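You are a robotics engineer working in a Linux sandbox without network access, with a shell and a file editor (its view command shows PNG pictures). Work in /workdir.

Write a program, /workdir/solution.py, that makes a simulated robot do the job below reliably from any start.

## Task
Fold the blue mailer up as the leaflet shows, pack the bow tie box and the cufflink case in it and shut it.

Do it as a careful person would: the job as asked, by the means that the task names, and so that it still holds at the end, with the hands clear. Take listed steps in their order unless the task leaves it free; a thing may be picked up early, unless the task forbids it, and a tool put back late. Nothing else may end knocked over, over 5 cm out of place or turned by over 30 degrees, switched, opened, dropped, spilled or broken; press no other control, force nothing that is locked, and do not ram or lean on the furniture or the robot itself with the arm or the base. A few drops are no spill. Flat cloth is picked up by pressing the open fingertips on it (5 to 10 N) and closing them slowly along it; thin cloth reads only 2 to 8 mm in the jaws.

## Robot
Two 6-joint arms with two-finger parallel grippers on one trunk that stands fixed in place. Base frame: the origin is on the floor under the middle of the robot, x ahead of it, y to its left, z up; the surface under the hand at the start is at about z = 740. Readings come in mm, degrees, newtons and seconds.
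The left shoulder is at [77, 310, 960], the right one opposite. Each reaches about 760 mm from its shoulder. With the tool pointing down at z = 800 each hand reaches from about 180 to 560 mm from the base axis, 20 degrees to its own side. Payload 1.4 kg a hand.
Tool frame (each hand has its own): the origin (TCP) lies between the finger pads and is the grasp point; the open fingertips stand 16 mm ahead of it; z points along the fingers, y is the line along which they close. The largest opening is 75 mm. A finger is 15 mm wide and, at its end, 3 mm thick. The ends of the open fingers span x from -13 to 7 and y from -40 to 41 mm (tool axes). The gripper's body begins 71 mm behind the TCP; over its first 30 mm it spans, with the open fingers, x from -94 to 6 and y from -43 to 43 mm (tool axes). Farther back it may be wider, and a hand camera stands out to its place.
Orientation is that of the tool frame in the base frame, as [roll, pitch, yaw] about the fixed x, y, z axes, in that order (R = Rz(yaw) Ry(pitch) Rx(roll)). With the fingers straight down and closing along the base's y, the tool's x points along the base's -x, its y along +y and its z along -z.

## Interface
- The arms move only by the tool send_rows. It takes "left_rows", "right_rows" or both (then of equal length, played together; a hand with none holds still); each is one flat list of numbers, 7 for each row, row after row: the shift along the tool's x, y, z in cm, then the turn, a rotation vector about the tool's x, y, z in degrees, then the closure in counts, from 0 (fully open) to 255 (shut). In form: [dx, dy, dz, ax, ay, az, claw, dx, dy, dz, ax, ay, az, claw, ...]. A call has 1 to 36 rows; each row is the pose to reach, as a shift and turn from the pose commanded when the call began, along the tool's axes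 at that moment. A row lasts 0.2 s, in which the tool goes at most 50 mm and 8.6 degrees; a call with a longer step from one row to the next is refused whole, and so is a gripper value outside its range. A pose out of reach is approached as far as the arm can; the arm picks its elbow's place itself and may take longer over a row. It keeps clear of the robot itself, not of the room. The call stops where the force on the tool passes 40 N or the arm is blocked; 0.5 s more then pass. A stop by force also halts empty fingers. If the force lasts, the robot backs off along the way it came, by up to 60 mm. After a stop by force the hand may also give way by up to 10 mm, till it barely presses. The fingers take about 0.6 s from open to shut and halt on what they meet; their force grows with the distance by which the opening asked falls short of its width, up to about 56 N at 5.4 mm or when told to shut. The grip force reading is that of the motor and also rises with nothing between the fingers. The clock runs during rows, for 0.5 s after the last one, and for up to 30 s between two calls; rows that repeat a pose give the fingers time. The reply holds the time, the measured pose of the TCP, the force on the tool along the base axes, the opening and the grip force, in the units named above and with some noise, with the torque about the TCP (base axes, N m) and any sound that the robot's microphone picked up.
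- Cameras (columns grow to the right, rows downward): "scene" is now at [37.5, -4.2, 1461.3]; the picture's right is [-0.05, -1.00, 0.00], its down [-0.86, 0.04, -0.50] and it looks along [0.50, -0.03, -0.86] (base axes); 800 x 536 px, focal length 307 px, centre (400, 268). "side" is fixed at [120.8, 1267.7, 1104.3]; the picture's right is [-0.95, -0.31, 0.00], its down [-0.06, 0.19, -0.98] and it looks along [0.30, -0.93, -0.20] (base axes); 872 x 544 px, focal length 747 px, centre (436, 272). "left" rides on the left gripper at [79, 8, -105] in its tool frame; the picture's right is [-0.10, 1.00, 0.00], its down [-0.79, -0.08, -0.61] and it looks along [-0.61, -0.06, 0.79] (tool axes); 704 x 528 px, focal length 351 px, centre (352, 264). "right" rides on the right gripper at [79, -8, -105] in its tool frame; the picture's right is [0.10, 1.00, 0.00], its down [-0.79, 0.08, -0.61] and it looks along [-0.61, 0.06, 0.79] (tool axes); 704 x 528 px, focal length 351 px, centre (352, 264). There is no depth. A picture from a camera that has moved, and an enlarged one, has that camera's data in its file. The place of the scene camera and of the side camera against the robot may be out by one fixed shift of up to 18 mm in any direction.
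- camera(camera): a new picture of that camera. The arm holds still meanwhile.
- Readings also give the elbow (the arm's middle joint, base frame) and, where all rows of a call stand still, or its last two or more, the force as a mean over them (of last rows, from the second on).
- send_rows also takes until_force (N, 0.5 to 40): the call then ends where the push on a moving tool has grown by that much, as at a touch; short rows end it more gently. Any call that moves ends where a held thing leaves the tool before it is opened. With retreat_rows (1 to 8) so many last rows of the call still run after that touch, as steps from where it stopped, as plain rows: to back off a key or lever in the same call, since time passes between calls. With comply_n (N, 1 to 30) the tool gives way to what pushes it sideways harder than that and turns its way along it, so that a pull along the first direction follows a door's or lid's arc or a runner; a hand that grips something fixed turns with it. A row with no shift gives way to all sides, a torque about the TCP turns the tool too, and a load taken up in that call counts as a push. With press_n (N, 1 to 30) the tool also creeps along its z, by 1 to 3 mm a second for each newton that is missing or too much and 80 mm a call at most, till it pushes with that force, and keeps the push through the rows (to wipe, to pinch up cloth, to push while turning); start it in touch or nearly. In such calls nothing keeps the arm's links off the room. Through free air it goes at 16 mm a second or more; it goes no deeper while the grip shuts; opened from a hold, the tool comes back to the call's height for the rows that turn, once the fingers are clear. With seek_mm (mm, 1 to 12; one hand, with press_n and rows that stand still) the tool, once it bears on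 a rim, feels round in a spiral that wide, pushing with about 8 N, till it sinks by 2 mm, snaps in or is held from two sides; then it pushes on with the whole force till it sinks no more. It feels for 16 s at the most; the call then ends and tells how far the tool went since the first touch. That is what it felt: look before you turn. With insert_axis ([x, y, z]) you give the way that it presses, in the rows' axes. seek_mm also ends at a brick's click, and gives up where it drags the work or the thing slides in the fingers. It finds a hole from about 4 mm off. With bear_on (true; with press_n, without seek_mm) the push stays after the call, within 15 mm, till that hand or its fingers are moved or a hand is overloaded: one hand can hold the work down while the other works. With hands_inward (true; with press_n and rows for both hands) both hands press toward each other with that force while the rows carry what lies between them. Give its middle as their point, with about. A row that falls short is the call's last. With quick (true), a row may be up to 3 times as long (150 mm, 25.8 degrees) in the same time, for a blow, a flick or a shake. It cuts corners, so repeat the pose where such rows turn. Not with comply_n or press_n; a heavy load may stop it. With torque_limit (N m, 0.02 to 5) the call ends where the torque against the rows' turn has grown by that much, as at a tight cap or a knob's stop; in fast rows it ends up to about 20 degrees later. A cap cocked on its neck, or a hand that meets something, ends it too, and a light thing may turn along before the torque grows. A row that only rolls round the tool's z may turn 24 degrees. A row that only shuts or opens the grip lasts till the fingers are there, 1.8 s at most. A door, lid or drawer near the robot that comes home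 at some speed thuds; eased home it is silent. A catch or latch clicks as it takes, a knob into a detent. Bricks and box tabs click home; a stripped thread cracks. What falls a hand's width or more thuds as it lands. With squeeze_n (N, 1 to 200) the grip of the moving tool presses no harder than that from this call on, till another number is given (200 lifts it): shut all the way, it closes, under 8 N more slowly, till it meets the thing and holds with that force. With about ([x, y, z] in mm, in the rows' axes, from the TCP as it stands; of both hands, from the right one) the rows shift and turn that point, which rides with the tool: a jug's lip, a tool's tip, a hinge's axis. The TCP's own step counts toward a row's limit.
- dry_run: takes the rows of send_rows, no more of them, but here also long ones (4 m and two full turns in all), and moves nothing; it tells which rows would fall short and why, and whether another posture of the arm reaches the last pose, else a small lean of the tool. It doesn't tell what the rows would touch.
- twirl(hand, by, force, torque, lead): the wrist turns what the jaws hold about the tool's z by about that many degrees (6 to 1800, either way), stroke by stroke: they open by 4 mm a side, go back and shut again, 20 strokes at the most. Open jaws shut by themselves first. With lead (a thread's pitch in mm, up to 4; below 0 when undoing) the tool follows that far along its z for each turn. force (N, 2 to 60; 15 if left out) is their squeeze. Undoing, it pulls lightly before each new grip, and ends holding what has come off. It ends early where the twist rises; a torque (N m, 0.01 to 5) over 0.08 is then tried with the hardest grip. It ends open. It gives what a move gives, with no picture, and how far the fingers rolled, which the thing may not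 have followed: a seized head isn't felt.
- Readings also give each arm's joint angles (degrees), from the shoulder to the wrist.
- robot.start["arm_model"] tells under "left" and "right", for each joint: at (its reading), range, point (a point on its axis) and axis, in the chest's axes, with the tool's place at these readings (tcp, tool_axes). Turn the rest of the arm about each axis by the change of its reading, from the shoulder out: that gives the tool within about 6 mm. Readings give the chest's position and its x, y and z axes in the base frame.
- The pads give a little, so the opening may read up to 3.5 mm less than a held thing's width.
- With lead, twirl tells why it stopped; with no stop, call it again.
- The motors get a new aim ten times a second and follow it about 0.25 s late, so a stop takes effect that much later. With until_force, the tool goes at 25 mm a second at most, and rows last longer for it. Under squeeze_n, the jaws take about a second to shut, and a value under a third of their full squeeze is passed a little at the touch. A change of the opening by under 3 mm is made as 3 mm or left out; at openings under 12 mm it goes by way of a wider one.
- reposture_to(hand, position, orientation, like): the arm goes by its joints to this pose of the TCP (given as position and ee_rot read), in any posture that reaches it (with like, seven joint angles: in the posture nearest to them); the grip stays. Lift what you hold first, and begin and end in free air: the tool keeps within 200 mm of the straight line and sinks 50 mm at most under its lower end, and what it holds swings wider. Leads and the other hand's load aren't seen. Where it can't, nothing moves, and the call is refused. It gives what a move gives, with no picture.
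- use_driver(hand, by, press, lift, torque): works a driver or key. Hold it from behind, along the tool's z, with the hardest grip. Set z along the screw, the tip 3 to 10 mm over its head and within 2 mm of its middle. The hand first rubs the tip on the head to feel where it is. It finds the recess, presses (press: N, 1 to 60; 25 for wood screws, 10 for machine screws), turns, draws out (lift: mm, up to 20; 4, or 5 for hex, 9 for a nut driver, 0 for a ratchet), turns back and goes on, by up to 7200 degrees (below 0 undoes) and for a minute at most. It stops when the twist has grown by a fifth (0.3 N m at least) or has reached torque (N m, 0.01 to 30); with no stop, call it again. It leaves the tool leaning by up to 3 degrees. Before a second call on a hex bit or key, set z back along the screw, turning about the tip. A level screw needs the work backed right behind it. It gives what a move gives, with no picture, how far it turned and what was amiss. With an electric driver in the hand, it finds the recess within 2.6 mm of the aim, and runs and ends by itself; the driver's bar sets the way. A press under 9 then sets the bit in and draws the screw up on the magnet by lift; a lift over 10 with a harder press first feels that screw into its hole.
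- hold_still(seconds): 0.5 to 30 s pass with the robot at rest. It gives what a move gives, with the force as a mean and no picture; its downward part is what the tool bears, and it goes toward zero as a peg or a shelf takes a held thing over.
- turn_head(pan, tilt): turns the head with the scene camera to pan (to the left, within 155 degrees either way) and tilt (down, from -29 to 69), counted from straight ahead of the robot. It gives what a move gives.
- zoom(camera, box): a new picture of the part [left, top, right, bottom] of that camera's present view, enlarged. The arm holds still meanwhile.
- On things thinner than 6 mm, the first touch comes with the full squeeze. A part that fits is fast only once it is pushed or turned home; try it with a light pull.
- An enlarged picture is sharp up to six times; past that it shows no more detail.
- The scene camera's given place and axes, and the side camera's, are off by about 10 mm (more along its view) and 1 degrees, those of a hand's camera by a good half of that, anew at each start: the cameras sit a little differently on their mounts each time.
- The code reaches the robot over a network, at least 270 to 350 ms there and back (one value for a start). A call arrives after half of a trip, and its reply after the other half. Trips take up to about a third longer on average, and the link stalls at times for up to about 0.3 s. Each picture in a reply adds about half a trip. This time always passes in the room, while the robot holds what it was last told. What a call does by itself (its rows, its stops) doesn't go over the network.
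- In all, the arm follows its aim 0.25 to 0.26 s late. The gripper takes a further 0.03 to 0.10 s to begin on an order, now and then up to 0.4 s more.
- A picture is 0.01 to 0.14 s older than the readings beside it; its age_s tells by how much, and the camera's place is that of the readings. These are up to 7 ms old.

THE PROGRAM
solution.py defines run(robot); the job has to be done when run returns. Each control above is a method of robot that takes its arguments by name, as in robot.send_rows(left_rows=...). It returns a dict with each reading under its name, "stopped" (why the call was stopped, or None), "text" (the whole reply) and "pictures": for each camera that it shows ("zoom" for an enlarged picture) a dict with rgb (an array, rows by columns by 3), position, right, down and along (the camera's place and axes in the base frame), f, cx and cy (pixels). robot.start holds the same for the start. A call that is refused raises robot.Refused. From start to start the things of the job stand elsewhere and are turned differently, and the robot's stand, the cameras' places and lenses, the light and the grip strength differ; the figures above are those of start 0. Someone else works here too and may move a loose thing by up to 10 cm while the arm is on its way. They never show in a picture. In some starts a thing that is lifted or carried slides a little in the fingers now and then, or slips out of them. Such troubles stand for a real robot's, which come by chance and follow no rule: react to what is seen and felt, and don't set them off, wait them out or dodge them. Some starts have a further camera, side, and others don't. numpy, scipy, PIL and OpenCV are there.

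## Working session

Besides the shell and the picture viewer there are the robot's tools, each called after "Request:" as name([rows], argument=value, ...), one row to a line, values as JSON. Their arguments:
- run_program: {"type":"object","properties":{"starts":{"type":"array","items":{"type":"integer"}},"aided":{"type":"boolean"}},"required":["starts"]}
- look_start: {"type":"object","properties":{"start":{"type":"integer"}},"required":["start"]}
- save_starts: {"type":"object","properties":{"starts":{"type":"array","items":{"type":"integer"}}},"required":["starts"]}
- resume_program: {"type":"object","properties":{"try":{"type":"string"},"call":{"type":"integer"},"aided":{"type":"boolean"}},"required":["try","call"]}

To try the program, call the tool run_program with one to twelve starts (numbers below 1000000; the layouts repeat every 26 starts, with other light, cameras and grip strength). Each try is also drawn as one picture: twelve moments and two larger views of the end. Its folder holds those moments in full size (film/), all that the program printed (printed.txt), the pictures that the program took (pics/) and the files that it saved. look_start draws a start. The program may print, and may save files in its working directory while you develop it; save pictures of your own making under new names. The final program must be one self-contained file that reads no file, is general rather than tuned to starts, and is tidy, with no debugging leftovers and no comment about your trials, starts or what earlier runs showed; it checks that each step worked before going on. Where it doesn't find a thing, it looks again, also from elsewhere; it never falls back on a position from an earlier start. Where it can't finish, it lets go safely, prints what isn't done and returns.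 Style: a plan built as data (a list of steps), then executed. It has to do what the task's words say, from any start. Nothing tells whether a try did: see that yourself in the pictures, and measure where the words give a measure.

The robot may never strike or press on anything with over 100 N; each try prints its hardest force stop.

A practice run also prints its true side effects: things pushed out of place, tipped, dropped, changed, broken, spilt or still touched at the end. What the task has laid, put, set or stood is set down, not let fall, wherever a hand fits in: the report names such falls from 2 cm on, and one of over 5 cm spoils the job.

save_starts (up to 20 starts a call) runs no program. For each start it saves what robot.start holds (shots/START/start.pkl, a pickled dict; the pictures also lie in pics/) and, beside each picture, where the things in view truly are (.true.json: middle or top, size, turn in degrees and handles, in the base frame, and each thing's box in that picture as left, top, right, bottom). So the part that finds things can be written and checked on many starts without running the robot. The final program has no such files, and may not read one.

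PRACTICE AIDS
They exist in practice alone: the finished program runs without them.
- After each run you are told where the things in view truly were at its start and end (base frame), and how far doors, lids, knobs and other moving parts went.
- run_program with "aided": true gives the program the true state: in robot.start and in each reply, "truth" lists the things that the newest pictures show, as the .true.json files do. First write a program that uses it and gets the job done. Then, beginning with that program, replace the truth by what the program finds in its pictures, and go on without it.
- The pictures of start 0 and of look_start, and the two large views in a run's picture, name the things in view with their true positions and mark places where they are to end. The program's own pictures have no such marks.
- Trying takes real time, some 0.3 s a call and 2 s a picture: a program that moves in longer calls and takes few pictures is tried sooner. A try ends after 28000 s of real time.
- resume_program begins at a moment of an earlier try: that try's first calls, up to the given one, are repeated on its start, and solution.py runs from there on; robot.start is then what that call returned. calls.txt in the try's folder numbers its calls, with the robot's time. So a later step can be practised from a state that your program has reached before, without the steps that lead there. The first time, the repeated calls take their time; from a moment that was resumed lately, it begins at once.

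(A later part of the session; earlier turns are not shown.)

View /workdir/view/s.png

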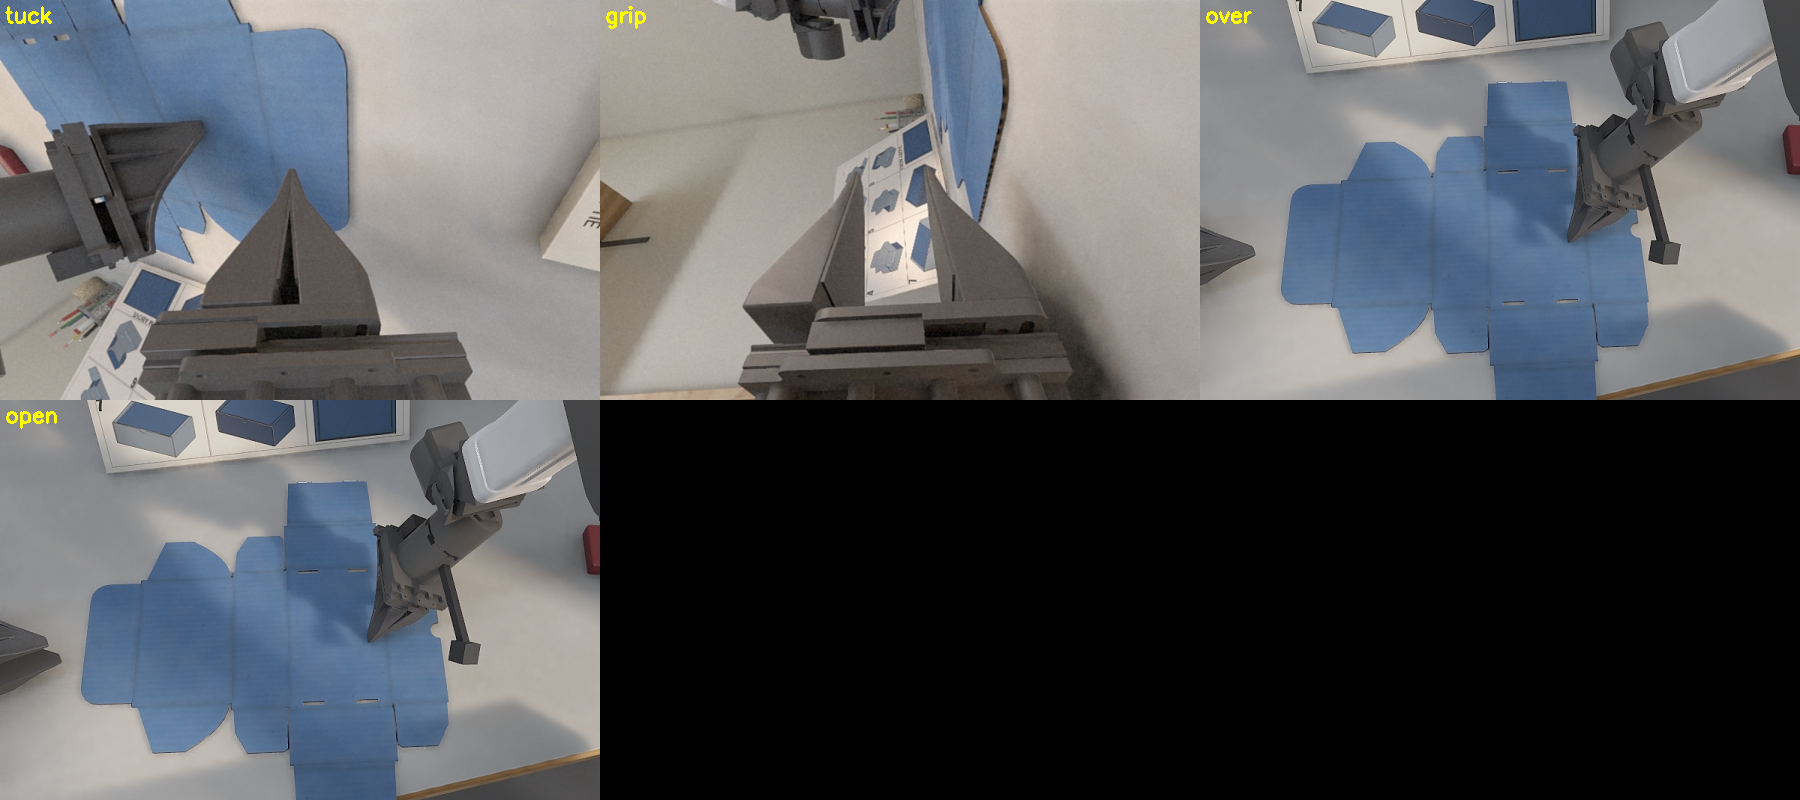

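```bash
cd /workdir && ls -la . dev runs && cat dev/lib0.py
```

```text
.:
total 48
drwxr-xr-x  8 agent agent 4096 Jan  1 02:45 .
drwxr-xr-x 22 root  root  4096 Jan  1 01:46 ..
drwxr-xr-x  2 agent agent 4096 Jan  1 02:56 dev
drwxr-xr-x  2 agent agent 4096 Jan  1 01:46 pics
drwxr-xr-x 13 agent agent 4096 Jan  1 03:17 runs
drwxr-xr-x 42 agent agent 4096 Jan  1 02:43 shots
-rw-r--r--  1 agent agent 8797 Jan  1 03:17 solution.py
drwxr-xr-x  3 agent agent 4096 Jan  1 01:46 start0
drwxr-xr-x  2 agent agent 4096 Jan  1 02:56 view

dev:
total 32
drwxr-xr-x 2 agent agent 4096 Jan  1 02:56 .
drwxr-xr-x 8 agent agent 4096 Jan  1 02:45 ..
-rw-r--r-- 1 agent agent 1199 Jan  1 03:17 e1.py
-rw-r--r-- 1 agent agent 7598 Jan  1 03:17 lib0.py
-rw-r--r-- 1 agent agent   33 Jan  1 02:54 mk.sh
-rw-r--r-- 1 agent agent  786 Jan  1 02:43 montage.py
-rw-r--r-- 1 agent agent  119 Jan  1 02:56 show.sh

runs:
total 52
drwxr-xr-x 13 agent agent 4096 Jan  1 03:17 .
drwxr-xr-x  8 agent agent 4096 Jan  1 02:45 ..
drwxr-xr-x  4 agent agent 4096 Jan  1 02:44 003_start4
drwxr-xr-x  4 agent agent 4096 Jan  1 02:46 004_start20
drwxr-xr-x  4 agent agent 4096 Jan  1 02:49 005_start22
drwxr-xr-x  4 agent agent 4096 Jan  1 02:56 006_start22
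drwxr-xr-x  4 agent agent 4096 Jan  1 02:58 007_start22
drwxr-xr-x  4 agent agent 4096 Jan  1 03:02 008_start22
drwxr-xr-x  4 agent agent 4096 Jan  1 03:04 009_start22
drwxr-xr-x  4 agent agent 4096 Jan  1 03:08 010_start22
drwxr-xr-x  4 agent agent 4096 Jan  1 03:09 011_start22
drwxr-xr-x  4 agent agent 4096 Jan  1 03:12 012_start1
drwxr-xr-x  4 agent agent 4096 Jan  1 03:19 013_start1
import numpy as np, json, pickle, cv2
from scipy.spatial.transform import Rotation as Rot
np.set_printoptions(precision=1,suppress=True,linewidth=200)
A=lambda *a: np.array(a,float)
unit=lambda v: np.asarray(v,float)/np.linalg.norm(v)
def rx(d): return Rot.from_euler('x',d,degrees=True).as_matrix()
def ry(d): return Rot.from_euler('y',d,degrees=True).as_matrix()
def rz(d): return Rot.from_euler('z',d,degrees=True).as_matrix()
SG={'left':-1,'right':1}
LO=A(-148,-88,2,-88,2,-118); HI=A(173,118,175,88,178,118)
TIP=A(0,0,16)
def fk(h,q):
    s=SG[h]; R=rz(s*q[0]); p=A(60,-300*s,960)+R@A(20,0,0)
    R=R@ry(q[1]); p=p+R@A(0,0,264); R=R@ry(q[2]); p=p+R@A(-60,0,245); R=R@ry(q[3]); p=p+R@A(0,0,74)
    R=R@rx(s*(q[4]-90))@rz(s*q[5]); return p+R@A(44,0,166.3),R
def ik(h,p,R):
    s=SG[h]; W=p-R@A(44,0,166.3)-A(60,-300*s,960); a=np.degrees(np.arctan2(W[1],W[0]))
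    Q=rz(-a)@R; b=-np.degrees(np.arcsin(Q[1,2])); ph=np.arctan2(Q[0,2],Q[2,2])%(2*np.pi)
    S=rx(-b)@ry(-np.degrees(ph))@Q; c=np.degrees(np.arctan2(S[1,0],S[0,0]))
    r=np.hypot(W[0],W[1])-20-74*np.sin(ph); z=W[2]-74*np.cos(ph); L1,L2=264,np.hypot(60,245)
    k=(r*r+z*z-L1*L1-L2*L2)/(2*L1*L2)
    if k>1: return None
    e=np.arccos(k); q2=np.arctan2(r,z)-np.arctan2(L2*np.sin(e),L1+L2*k); q3=e+np.arctan2(60,245)
    return A(s*a,np.degrees(q2),np.degrees(q3),np.degrees(ph-q2-q3),90+s*b,s*c)
def axes(z,x):
    z=unit(z); x=np.asarray(x,float); x=unit(x-z*(x@z)); return np.stack([x,np.cross(z,x),z],1)
KP=A(80,80,80,20,20,20)
def jac(h,q):
    p0,R0=fk(h,q); J=np.zeros((6,6))
    for i in range(6):
        d=q.copy(); d[i]+=.01; p,R=fk(h,d); J[:3,i]=(p+R@TIP-p0-R0@TIP)/1000/np.radians(.01); J[3:,i]=Rot.from_matrix(R@R0.T).as_rotvec()/np.radians(.01)
    return J
class Rig:
    def F(s,h,pose,f):
        q=ik(h,*pose); return fk(h,q+np.degrees(jac(h,q)[:3].T@(s.M@np.asarray(f,float))/KP))
    def __init__(s,robot):
        s.r=robot; s.last=robot.start; s.f=open('log.txt','w'); s.cmd={}; s.g={'left':0,'right':0}; s.snaps=[]; s.T={}; s.data=[]
        s.upd(robot.start)
        s.cams={k:v for k,v in robot.start.get('pictures',{}).items()}
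        for h in SG: s.cmd[h]=s.meas(h); s.g[h]=int(np.clip(round(255*(1-s.last[h+'_grip_width']/75)),0,255))
    def log(s,*a): print(*a,file=s.f,flush=True)
    def upd(s,r):
        if 'left_position' in r: s.last=r
        s.now={}
        for t in r.get('truth') or []: s.T[t['name'].replace('blue mailer','').strip()]=t; s.now[t['name'].replace('blue mailer','').strip()]=t
        for l in r['text'].split('\n'):
            if l and ':' not in l[:45] and 'taken' not in l and 'times' not in l and 'joints allow' not in l or l.startswith(('stop','sound','heard')): s.log('   !!',l)
        return r
    def meas(s,h):
        return np.array(s.last[h+'_position']),Rot.from_euler('xyz',s.last[h+'_ee_rot'],degrees=True).as_matrix()
    def frame(s):
        m=s.T['']; s.c=A(*m['centre'][:2],740); s.M=rz(m['yaw'])
    def P(s,tip,z,x):
        R=s.M@axes(z,x); return s.c+s.M@np.asarray(tip,float)-R@TIP,R
    def tip(s,h):
        p,R=s.meas(h); return s.M.T@(p+R@TIP-s.c)
    def repo(s,h,pose):
        s.upd(s.r.reposture_to(hand=h,position=pose[0].tolist(),orientation=Rot.from_matrix(pose[1]).as_euler('xyz',degrees=True).tolist())); s.cmd[h]=pose
    def go(s,step=20,rstep=8,tail=0,grip={},kw={},**path):
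        seq={}
        n=max(len(v) for v in path.values())
        for h in path: seq[h]=[]
        cur={h:s.cmd[h] for h in path}
        for i in range(n):
            nxt={h:path[h][min(i,len(path[h])-1)] for h in path}
            rv={h:Rot.from_matrix(cur[h][1].T@nxt[h][1]).as_rotvec() for h in path}
            k=max(int(np.ceil(max(np.linalg.norm(nxt[h][0]-cur[h][0])/step,np.degrees(np.linalg.norm(rv[h]))/rstep,1e-6))) for h in path)
            for j in range(1,k+1):
                for h in path:
                    R=cur[h][1]@Rot.from_rotvec(rv[h]*j/k).as_matrix()
                    a=cur[h][0]+cur[h][1]@TIP; b=nxt[h][0]+nxt[h][1]@TIP
                    seq[h].append((a+(b-a)*j/k-R@TIP,R))
            cur=nxt
        s.g.update(grip)
        for h in path:
            seq[h]+=[seq[h][-1]]*tail
            for p in seq[h]:
                q=ik(h,*p)
                if q is None or (q<LO).any() or (q>HI).any(): s.log('   !! IK',h,q); break
        N=len(seq[h])
        for i in range(0,N,36):
            a={}
            for h in path:
                p0,R0=s.cmd[h]; rows=[]
                for p,R in seq[h][i:i+36]: rows+=list(R0.T@(p-p0)/10)+list(Rot.from_matrix(R0.T@R).as_rotvec(degrees=True))+[s.g[h]]
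                a[h+'_rows']=[float(v) for v in rows]; s.cmd[h]=(p,R)
            r=s.upd(s.r.send_rows(**a,**kw))
            for h in path: s.data.append((h,s.cmd[h],r[h+'_joint angles'],s.meas(h),r.get(h+'_mean force',r[h+'_force']),r[h+'_wrist_torque'],tail))
        return r
    def settle(s,h,pose,n=2):
        for i in range(n):
            p,R=s.meas(h); e=pose[0]-p
            if np.linalg.norm(e)<1: break
            s.go(**{h:[(s.cmd[h][0]+e,s.cmd[h][1])]})
    def state(s,tag,h=None,parts=None):
        t=' '.join('%s=%.0f'%(''.join(w[0] if w!='lid' else 'L' for w in k.split()),v['now']) for k,v in sorted(s.now.items()) if 'now' in v and (abs(v['now'])>0.5))
        m=s.now.get('')
        if m: t+=' M%s y%.0f t%s'%(s.M.T@(np.array(m['centre'])-s.c),m['yaw'],m['tilt'])
        if h: t='tip%s F%s w%.1f '%(s.tip(h),s.M.T@np.array(s.last.get(h+'_mean force',s.last[h+'_force'])),s.last[h+'_grip_width'])+t
        s.log(tag,t)
    def zoom(s,cam,at,half):
        if cam not in s.cams: s.cams[cam]=s.upd(s.r.camera(camera=cam))['pictures'][cam]
        c=s.cams[cam]; d=s.c+s.M@np.asarray(at,float)-c['position']; z=d@c['along']
        x=c['cx']+c['f']*d@c['right']/z; y=c['cy']+c['f']*d@c['down']/z; w=half*c['f']/z
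        H,W=c['rgb'].shape[:2]
        return s.upd(s.r.zoom(camera=cam,box=[int(max(0,x-w)),int(max(0,y-w*.65)),int(min(W,x+w)),int(min(H,y+w*.65))]))['pictures']['zoom']
    def snap(s,tag,cam='side',at=(0,0,60),half=260):
        p=s.zoom(cam,at,half) if cam in('side','scene') else s.upd(s.r.camera(camera=cam))['pictures'][cam]
        im=cv2.resize(p['rgb'][:,:,::-1],(600,400),interpolation=cv2.INTER_AREA); im=((im/255.)**0.7*255).astype(np.uint8)
        cv2.putText(im,tag,(5,22),0,0.7,(0,255,255),2); s.snaps.append(im)
        L=s.snaps+[0*im]*(-len(s.snaps)%3)
        cv2.imwrite('snaps.png',np.vstack([np.hstack(L[i:i+3]) for i in range(0,len(L),3)]))
        pickle.dump(s.data,open('data.pkl','wb'))
        return p
sin=lambda d:np.sin(np.radians(d)); cos=lambda d:np.cos(np.radians(d))

def hold(g,h,u,v,z,x,f=26,first=False):
    if first: g.repo(h,g.P((u,v,70),z,x))
    H=g.P((u,v,2),z,x)
    g.go(**{h:[g.P((u,v,40),z,x)]},grip={h:255},step=40); g.go(**{h:[H,g.F(h,H,(0,0,-f))]},step=15,tail=1); g.state('hold',h)
def scoop(g,h,hinge,out,L,x,top,t=30,f=8,first=False):
    hinge=A(*hinge,1.5); out=A(*out,0); up=A(0,0,1); z=-out*sin(t)-up*cos(t)
    P=lambda r,a,dz=0: g.P(hinge+r*(out*cos(a)+up*sin(a))+up*dz,z,x)
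    if first: g.repo(h,P(L+20,0,60))
    g.go(**{h:[P(L+18,0,20)]},grip={h:255},step=30,tail=1)
    F=lambda p,f:g.F(h,p,f)
    path=[P(L+18,0,4),F(P(L+14,0),-2*up),F(P(L,0),-3*out-3*up),F(P(L,0),-(f+2)*out-1.5*up)]
    g.go(**{h:path},step=8,tail=1); g.state('push',h)
    for lo,hi in ((0,20),(25,45),(50,top)):
        g.go(**{h:[F(P(L,a),-(f+2-4*a/70)*(out*cos(a)+up*sin(a))+3*(up*cos(a)-out*sin(a))) for a in range(lo,hi+1,5)]},step=6); g.state('lift %d'%hi,h)
    g.go(**{h:[P(L+18,top),P(L+25,top-25)]},step=15,tail=1); g.state('rel',h)
```

```bash
cd /workdir && cat dev/e1.py && cat dev/mk.sh dev/show.sh && ls view
```

```text
def run(robot):
    g=Rig(robot); g.frame()
    hold(g,'right',-20,185,(0.2,.45,-1),(-1,-.5,0),first=True)
    scoop(g,'left',(-20,240.6),(0,1),61,(-1,0,0),70,first=True)
    g.snap('tuck','left')
    g.go(right=[g.P((-20,185,40),(0.2,.45,-1),(-1,-.5,0))],step=30)
    g.frame()
    hold(g,'right',-10,-35,(0.0,.6,-1),(-1,0,0),f=20)
    b=g.T['tuck flap']['now']; lean=25
    def G(al,be,back=0):
        d=A(0,cos(al),sin(al)); e=A(0,cos(be),sin(be))
        z=-e*cos(lean)+A(sin(lean),0,0)
        return g.P(A(-45,59,1.5)+181.6*d+25*e-z*back,z,(-1,0,0))
    g.go(left=[G(0,b,60)],grip={'left':150},step=20); g.go(left=[G(0,b)],step=10,tail=1); g.settle('left',G(0,b),1)
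    g.snap('grip','left')
    g.go(left=[g.cmd['left']],grip={'left':255},tail=3); g.state('grip','left')
    for lo,hi in ((0,30),(35,60),(65,90),(95,120)):
        g.go(left=[G(a,max(a+5,b+a*.45)) for a in range(lo,hi+1,5)],step=20,tail=1); g.state('swing %d'%hi,'left')
    g.snap('over','scene',(0,50,100),330)
    g.go(left=[G(a,a) for a in range(120,89,-5)],step=20,tail=1); g.state('back','left')
    g.go(left=[g.cmd['left']],grip={'left':120},tail=3); g.state('open','left')
    g.snap('open','scene',(0,50,100),330)
cat dev/lib0.py $1 > solution.py
d=$(ls -d runs/* | tail -1); echo $d; cat $d/log.txt; cp $d/snaps.png view/s.png; tail -5 $d/printed.txt | cut -c1-300
a.png
b.png
leaf.png
m0.png
m1.png
m2.png
s.png
```

View /workdir/start0/pics/000_scene.png

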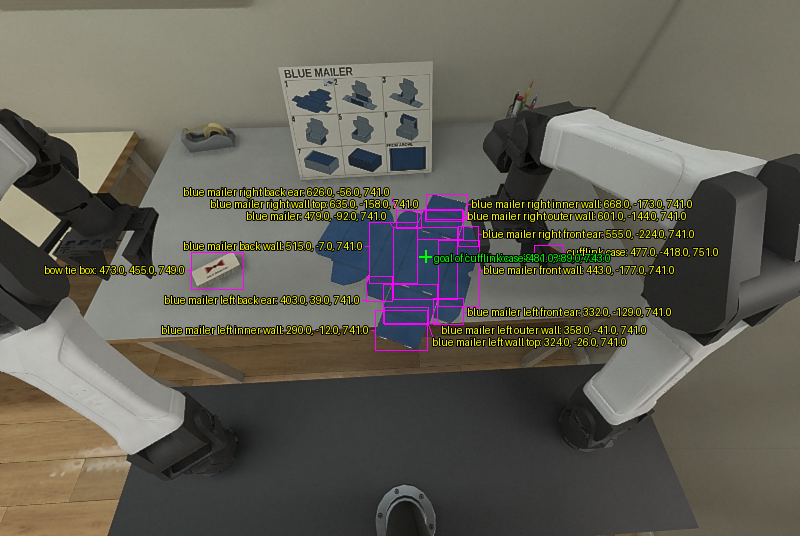

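View /workdir/view/leaf.png

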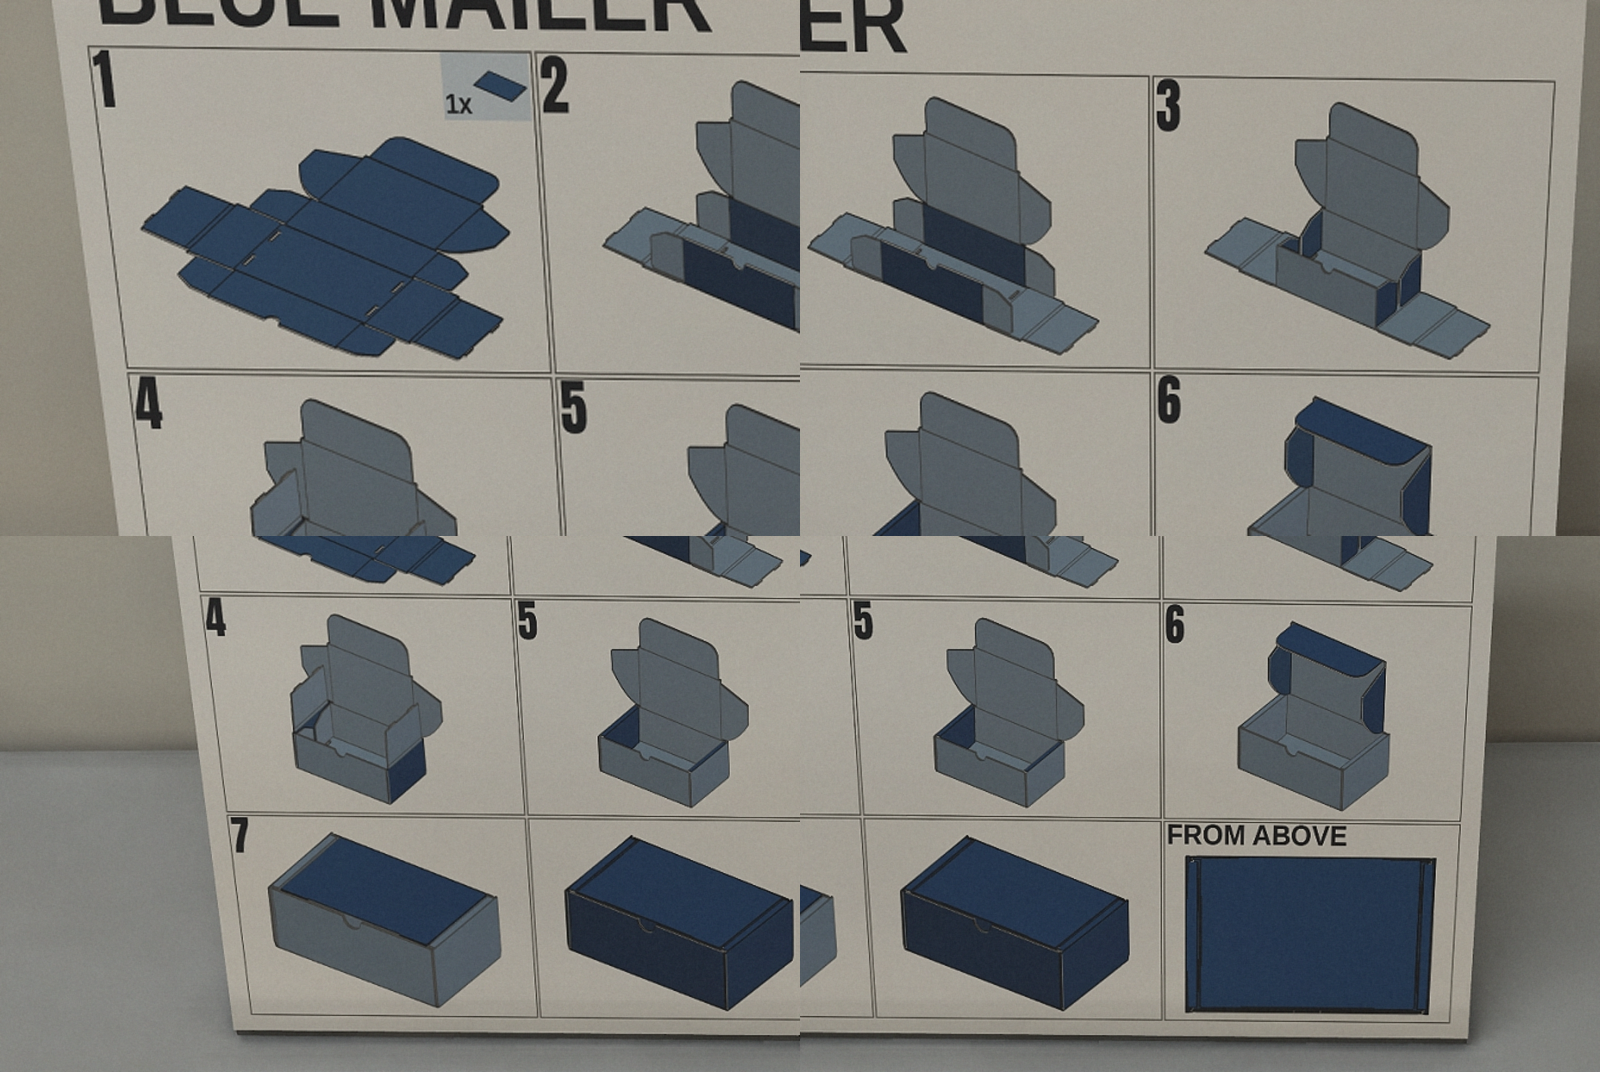

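View /workdir/view/m0.png

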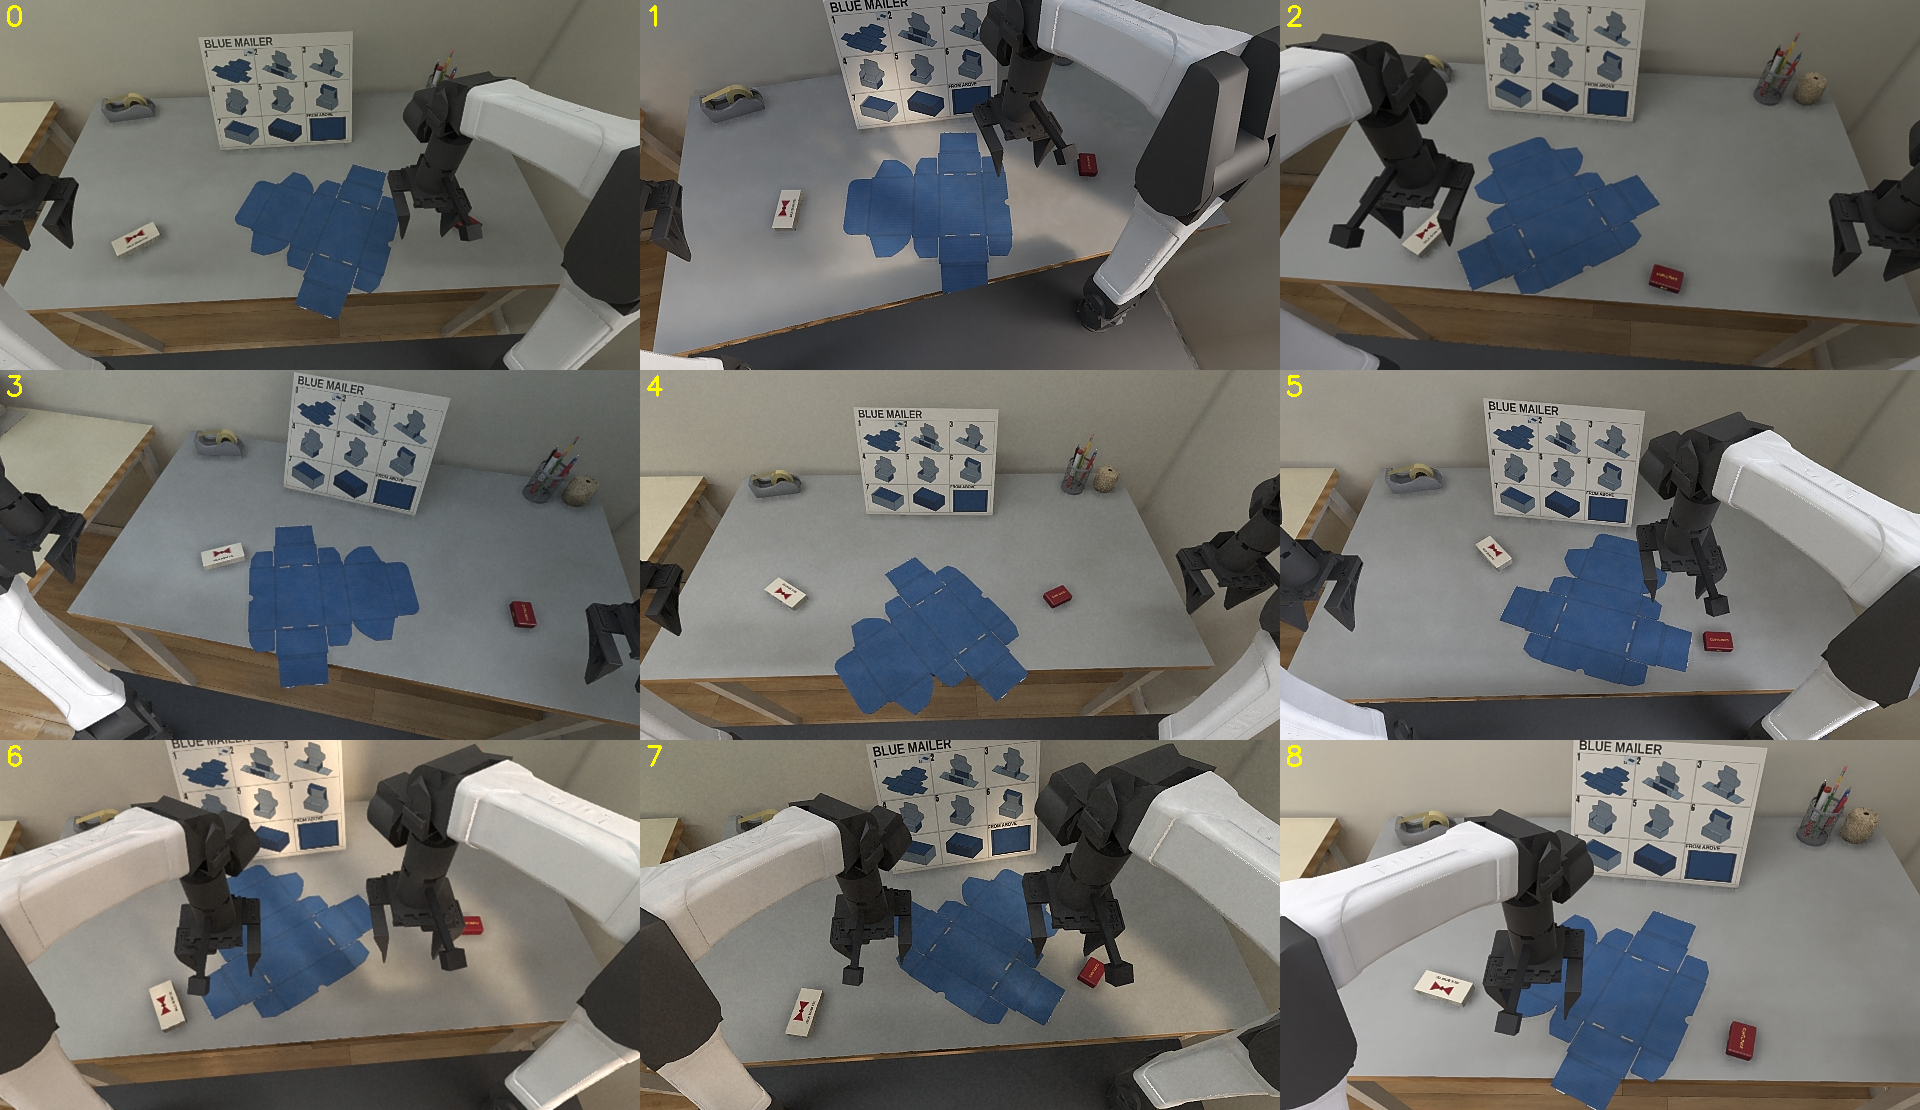

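```bash
cd /workdir && python3 -c "
import mujoco; print(mujoco.__version__)
"; for b in osmesa egl; do MUJOCO_GL=$b timeout 20 python3 -c "
import mujoco
m=mujoco.MjModel.from_xml_string('<mujoco><worldbody><geom size=\"1\"/></worldbody></mujoco>')
r=mujoco.Renderer(m,100,100); d=mujoco.MjData(m); r.update_scene(d); print('$b',r.render().shape)" 2>&1 | tail -1; done; python3 - <<'E'
import json
t=json.load(open('shots/22/pics/'+[f for f in __import__('os').listdir('shots/22/pics') if 'scene' in f and 'true' in f][0]))
t=t if isinstance(t,list) else t.get('things',t)
for x in t: print({k:v for k,v in x.items() if k not in('box',)})
E
cat runs/013_start1/printed.txt | cut -c1-400 | tail; head -c 1500 runs/013_start1/calls.txt
```

```text
3.10.0
AttributeError: 'NoneType' object has no attribute 'glGetError'
AttributeError: 'NoneType' object has no attribute 'eglQueryString'
{'name': 'blue mailer', 'centre': [433.0, -52.0, 741.0], 'size': [196.0, 118.0, 3.0], 'yaw': -89.0, 'tilt': 0, 'foot_top_z': [740.0, 743.0]}
{'name': 'bow tie box', 'centre': [623.0, 231.0, 749.0], 'size': [110.0, 50.0, 19.0], 'yaw': 66.0, 'tilt': 0, 'foot_top_z': [740.0, 759.0]}
{'name': 'blue mailer inside', 'top': [437.0, -52.0, 743.0], 'size': [152.0, 91.0], 'yaw': -89.0}
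{'name': 'cufflink case', 'centre': [551.0, -270.0, 751.0], 'size': [66.0, 46.0, 22.0], 'yaw': 177.0, 'tilt': 0, 'foot_top_z': [740.0, 762.0]}
{'name': 'blue mailer right inner wall', 'centre': [435.0, -257.0, 741.0], 'handles': [[435.0, -282.0, 741.0]], 'moves': 'turns', 'axis': [-1.0, -0.01, 0.0], 'pivot': [434.0, -224.0, 741.0], 'now': 0.0, 'shut_open': [90.0, 0.0]}
{'name': 'blue mailer right wall top', 'centre': [434.0, -221.0, 741.0], 'moves': 'turns', 'axis': [-1.0, -0.01, 0.0], 'pivot': [434.0, -217.0, 741.0], 'now': 0.0, 'shut_open': [90.0, 0.0]}
{'name': 'blue mailer left inner wall', 'centre': [431.0, 153.0, 741.0], 'handles': [[430.0, 179.0, 741.0]], 'moves': 'turns', 'axis': [1.0, 0.01, 0.0], 'pivot': [431.0, 120.0, 741.0], 'now': 0.0, 'shut_open': [90.0, 0.0]}
{'name': 'blue mailer right front ear', 'centre': [343.0, -174.0, 741.0], 'handles': [[347.0, -195.0, 741.0]], 'moves': 'turns', 'axis': [-1.0, -0.01, 0.0], 'pivot': [340.0, -148.0, 741.0], 'now': -0.0, 'shut_open': [90.0, 0.0]}
{'name': 'blue mailer right outer wall', 'centre': [434.0, -184.0, 741.0], 'moves': 'turns', 'axis': [-1.0, -0.01, 0.0], 'pivot': [434.0, -150.0, 741.0], 'now': -0.0, 'shut_open': [90.0, 0.0]}
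{'name': 'blue mailer left wall top', 'centre': [431.0, 117.0, 741.0], 'moves': 'turns', 'axis': [1.0, 0.01, 0.0], 'pivot': [431.0, 113.0, 741.0], 'now': 0.0, 'shut_open': [90.0, 0.0]}
1 1.3 s reposture_to
2 2.8 s send_rows
3 6.4 s send_rows
4 8.0 s reposture_to
5 9.4 s send_rows
6 12.6 s send_rows
7 14.8 s send_rows
8 16.6 s send_rows
9 18.4 s send_rows
10 20.7 s send_rows
11 21.0 s camera
12 23.2 s send_rows
13 25.2 s send_rows
14 27.6 s send_rows
15 30.3 s send_rows
16 31.3 s send_rows
17 32.5 s send_rows
18 32.8 s camera
19 34.8 s send_rows
20 35.8 s send_rows
21 36.8 s send_rows
22 37.8 s send_rows
23 38.9 s send_rows
24 39.2 s zoom
25 40.4 s send_rows
26 42.2 s send_rows
27 42.5 s zoom
```

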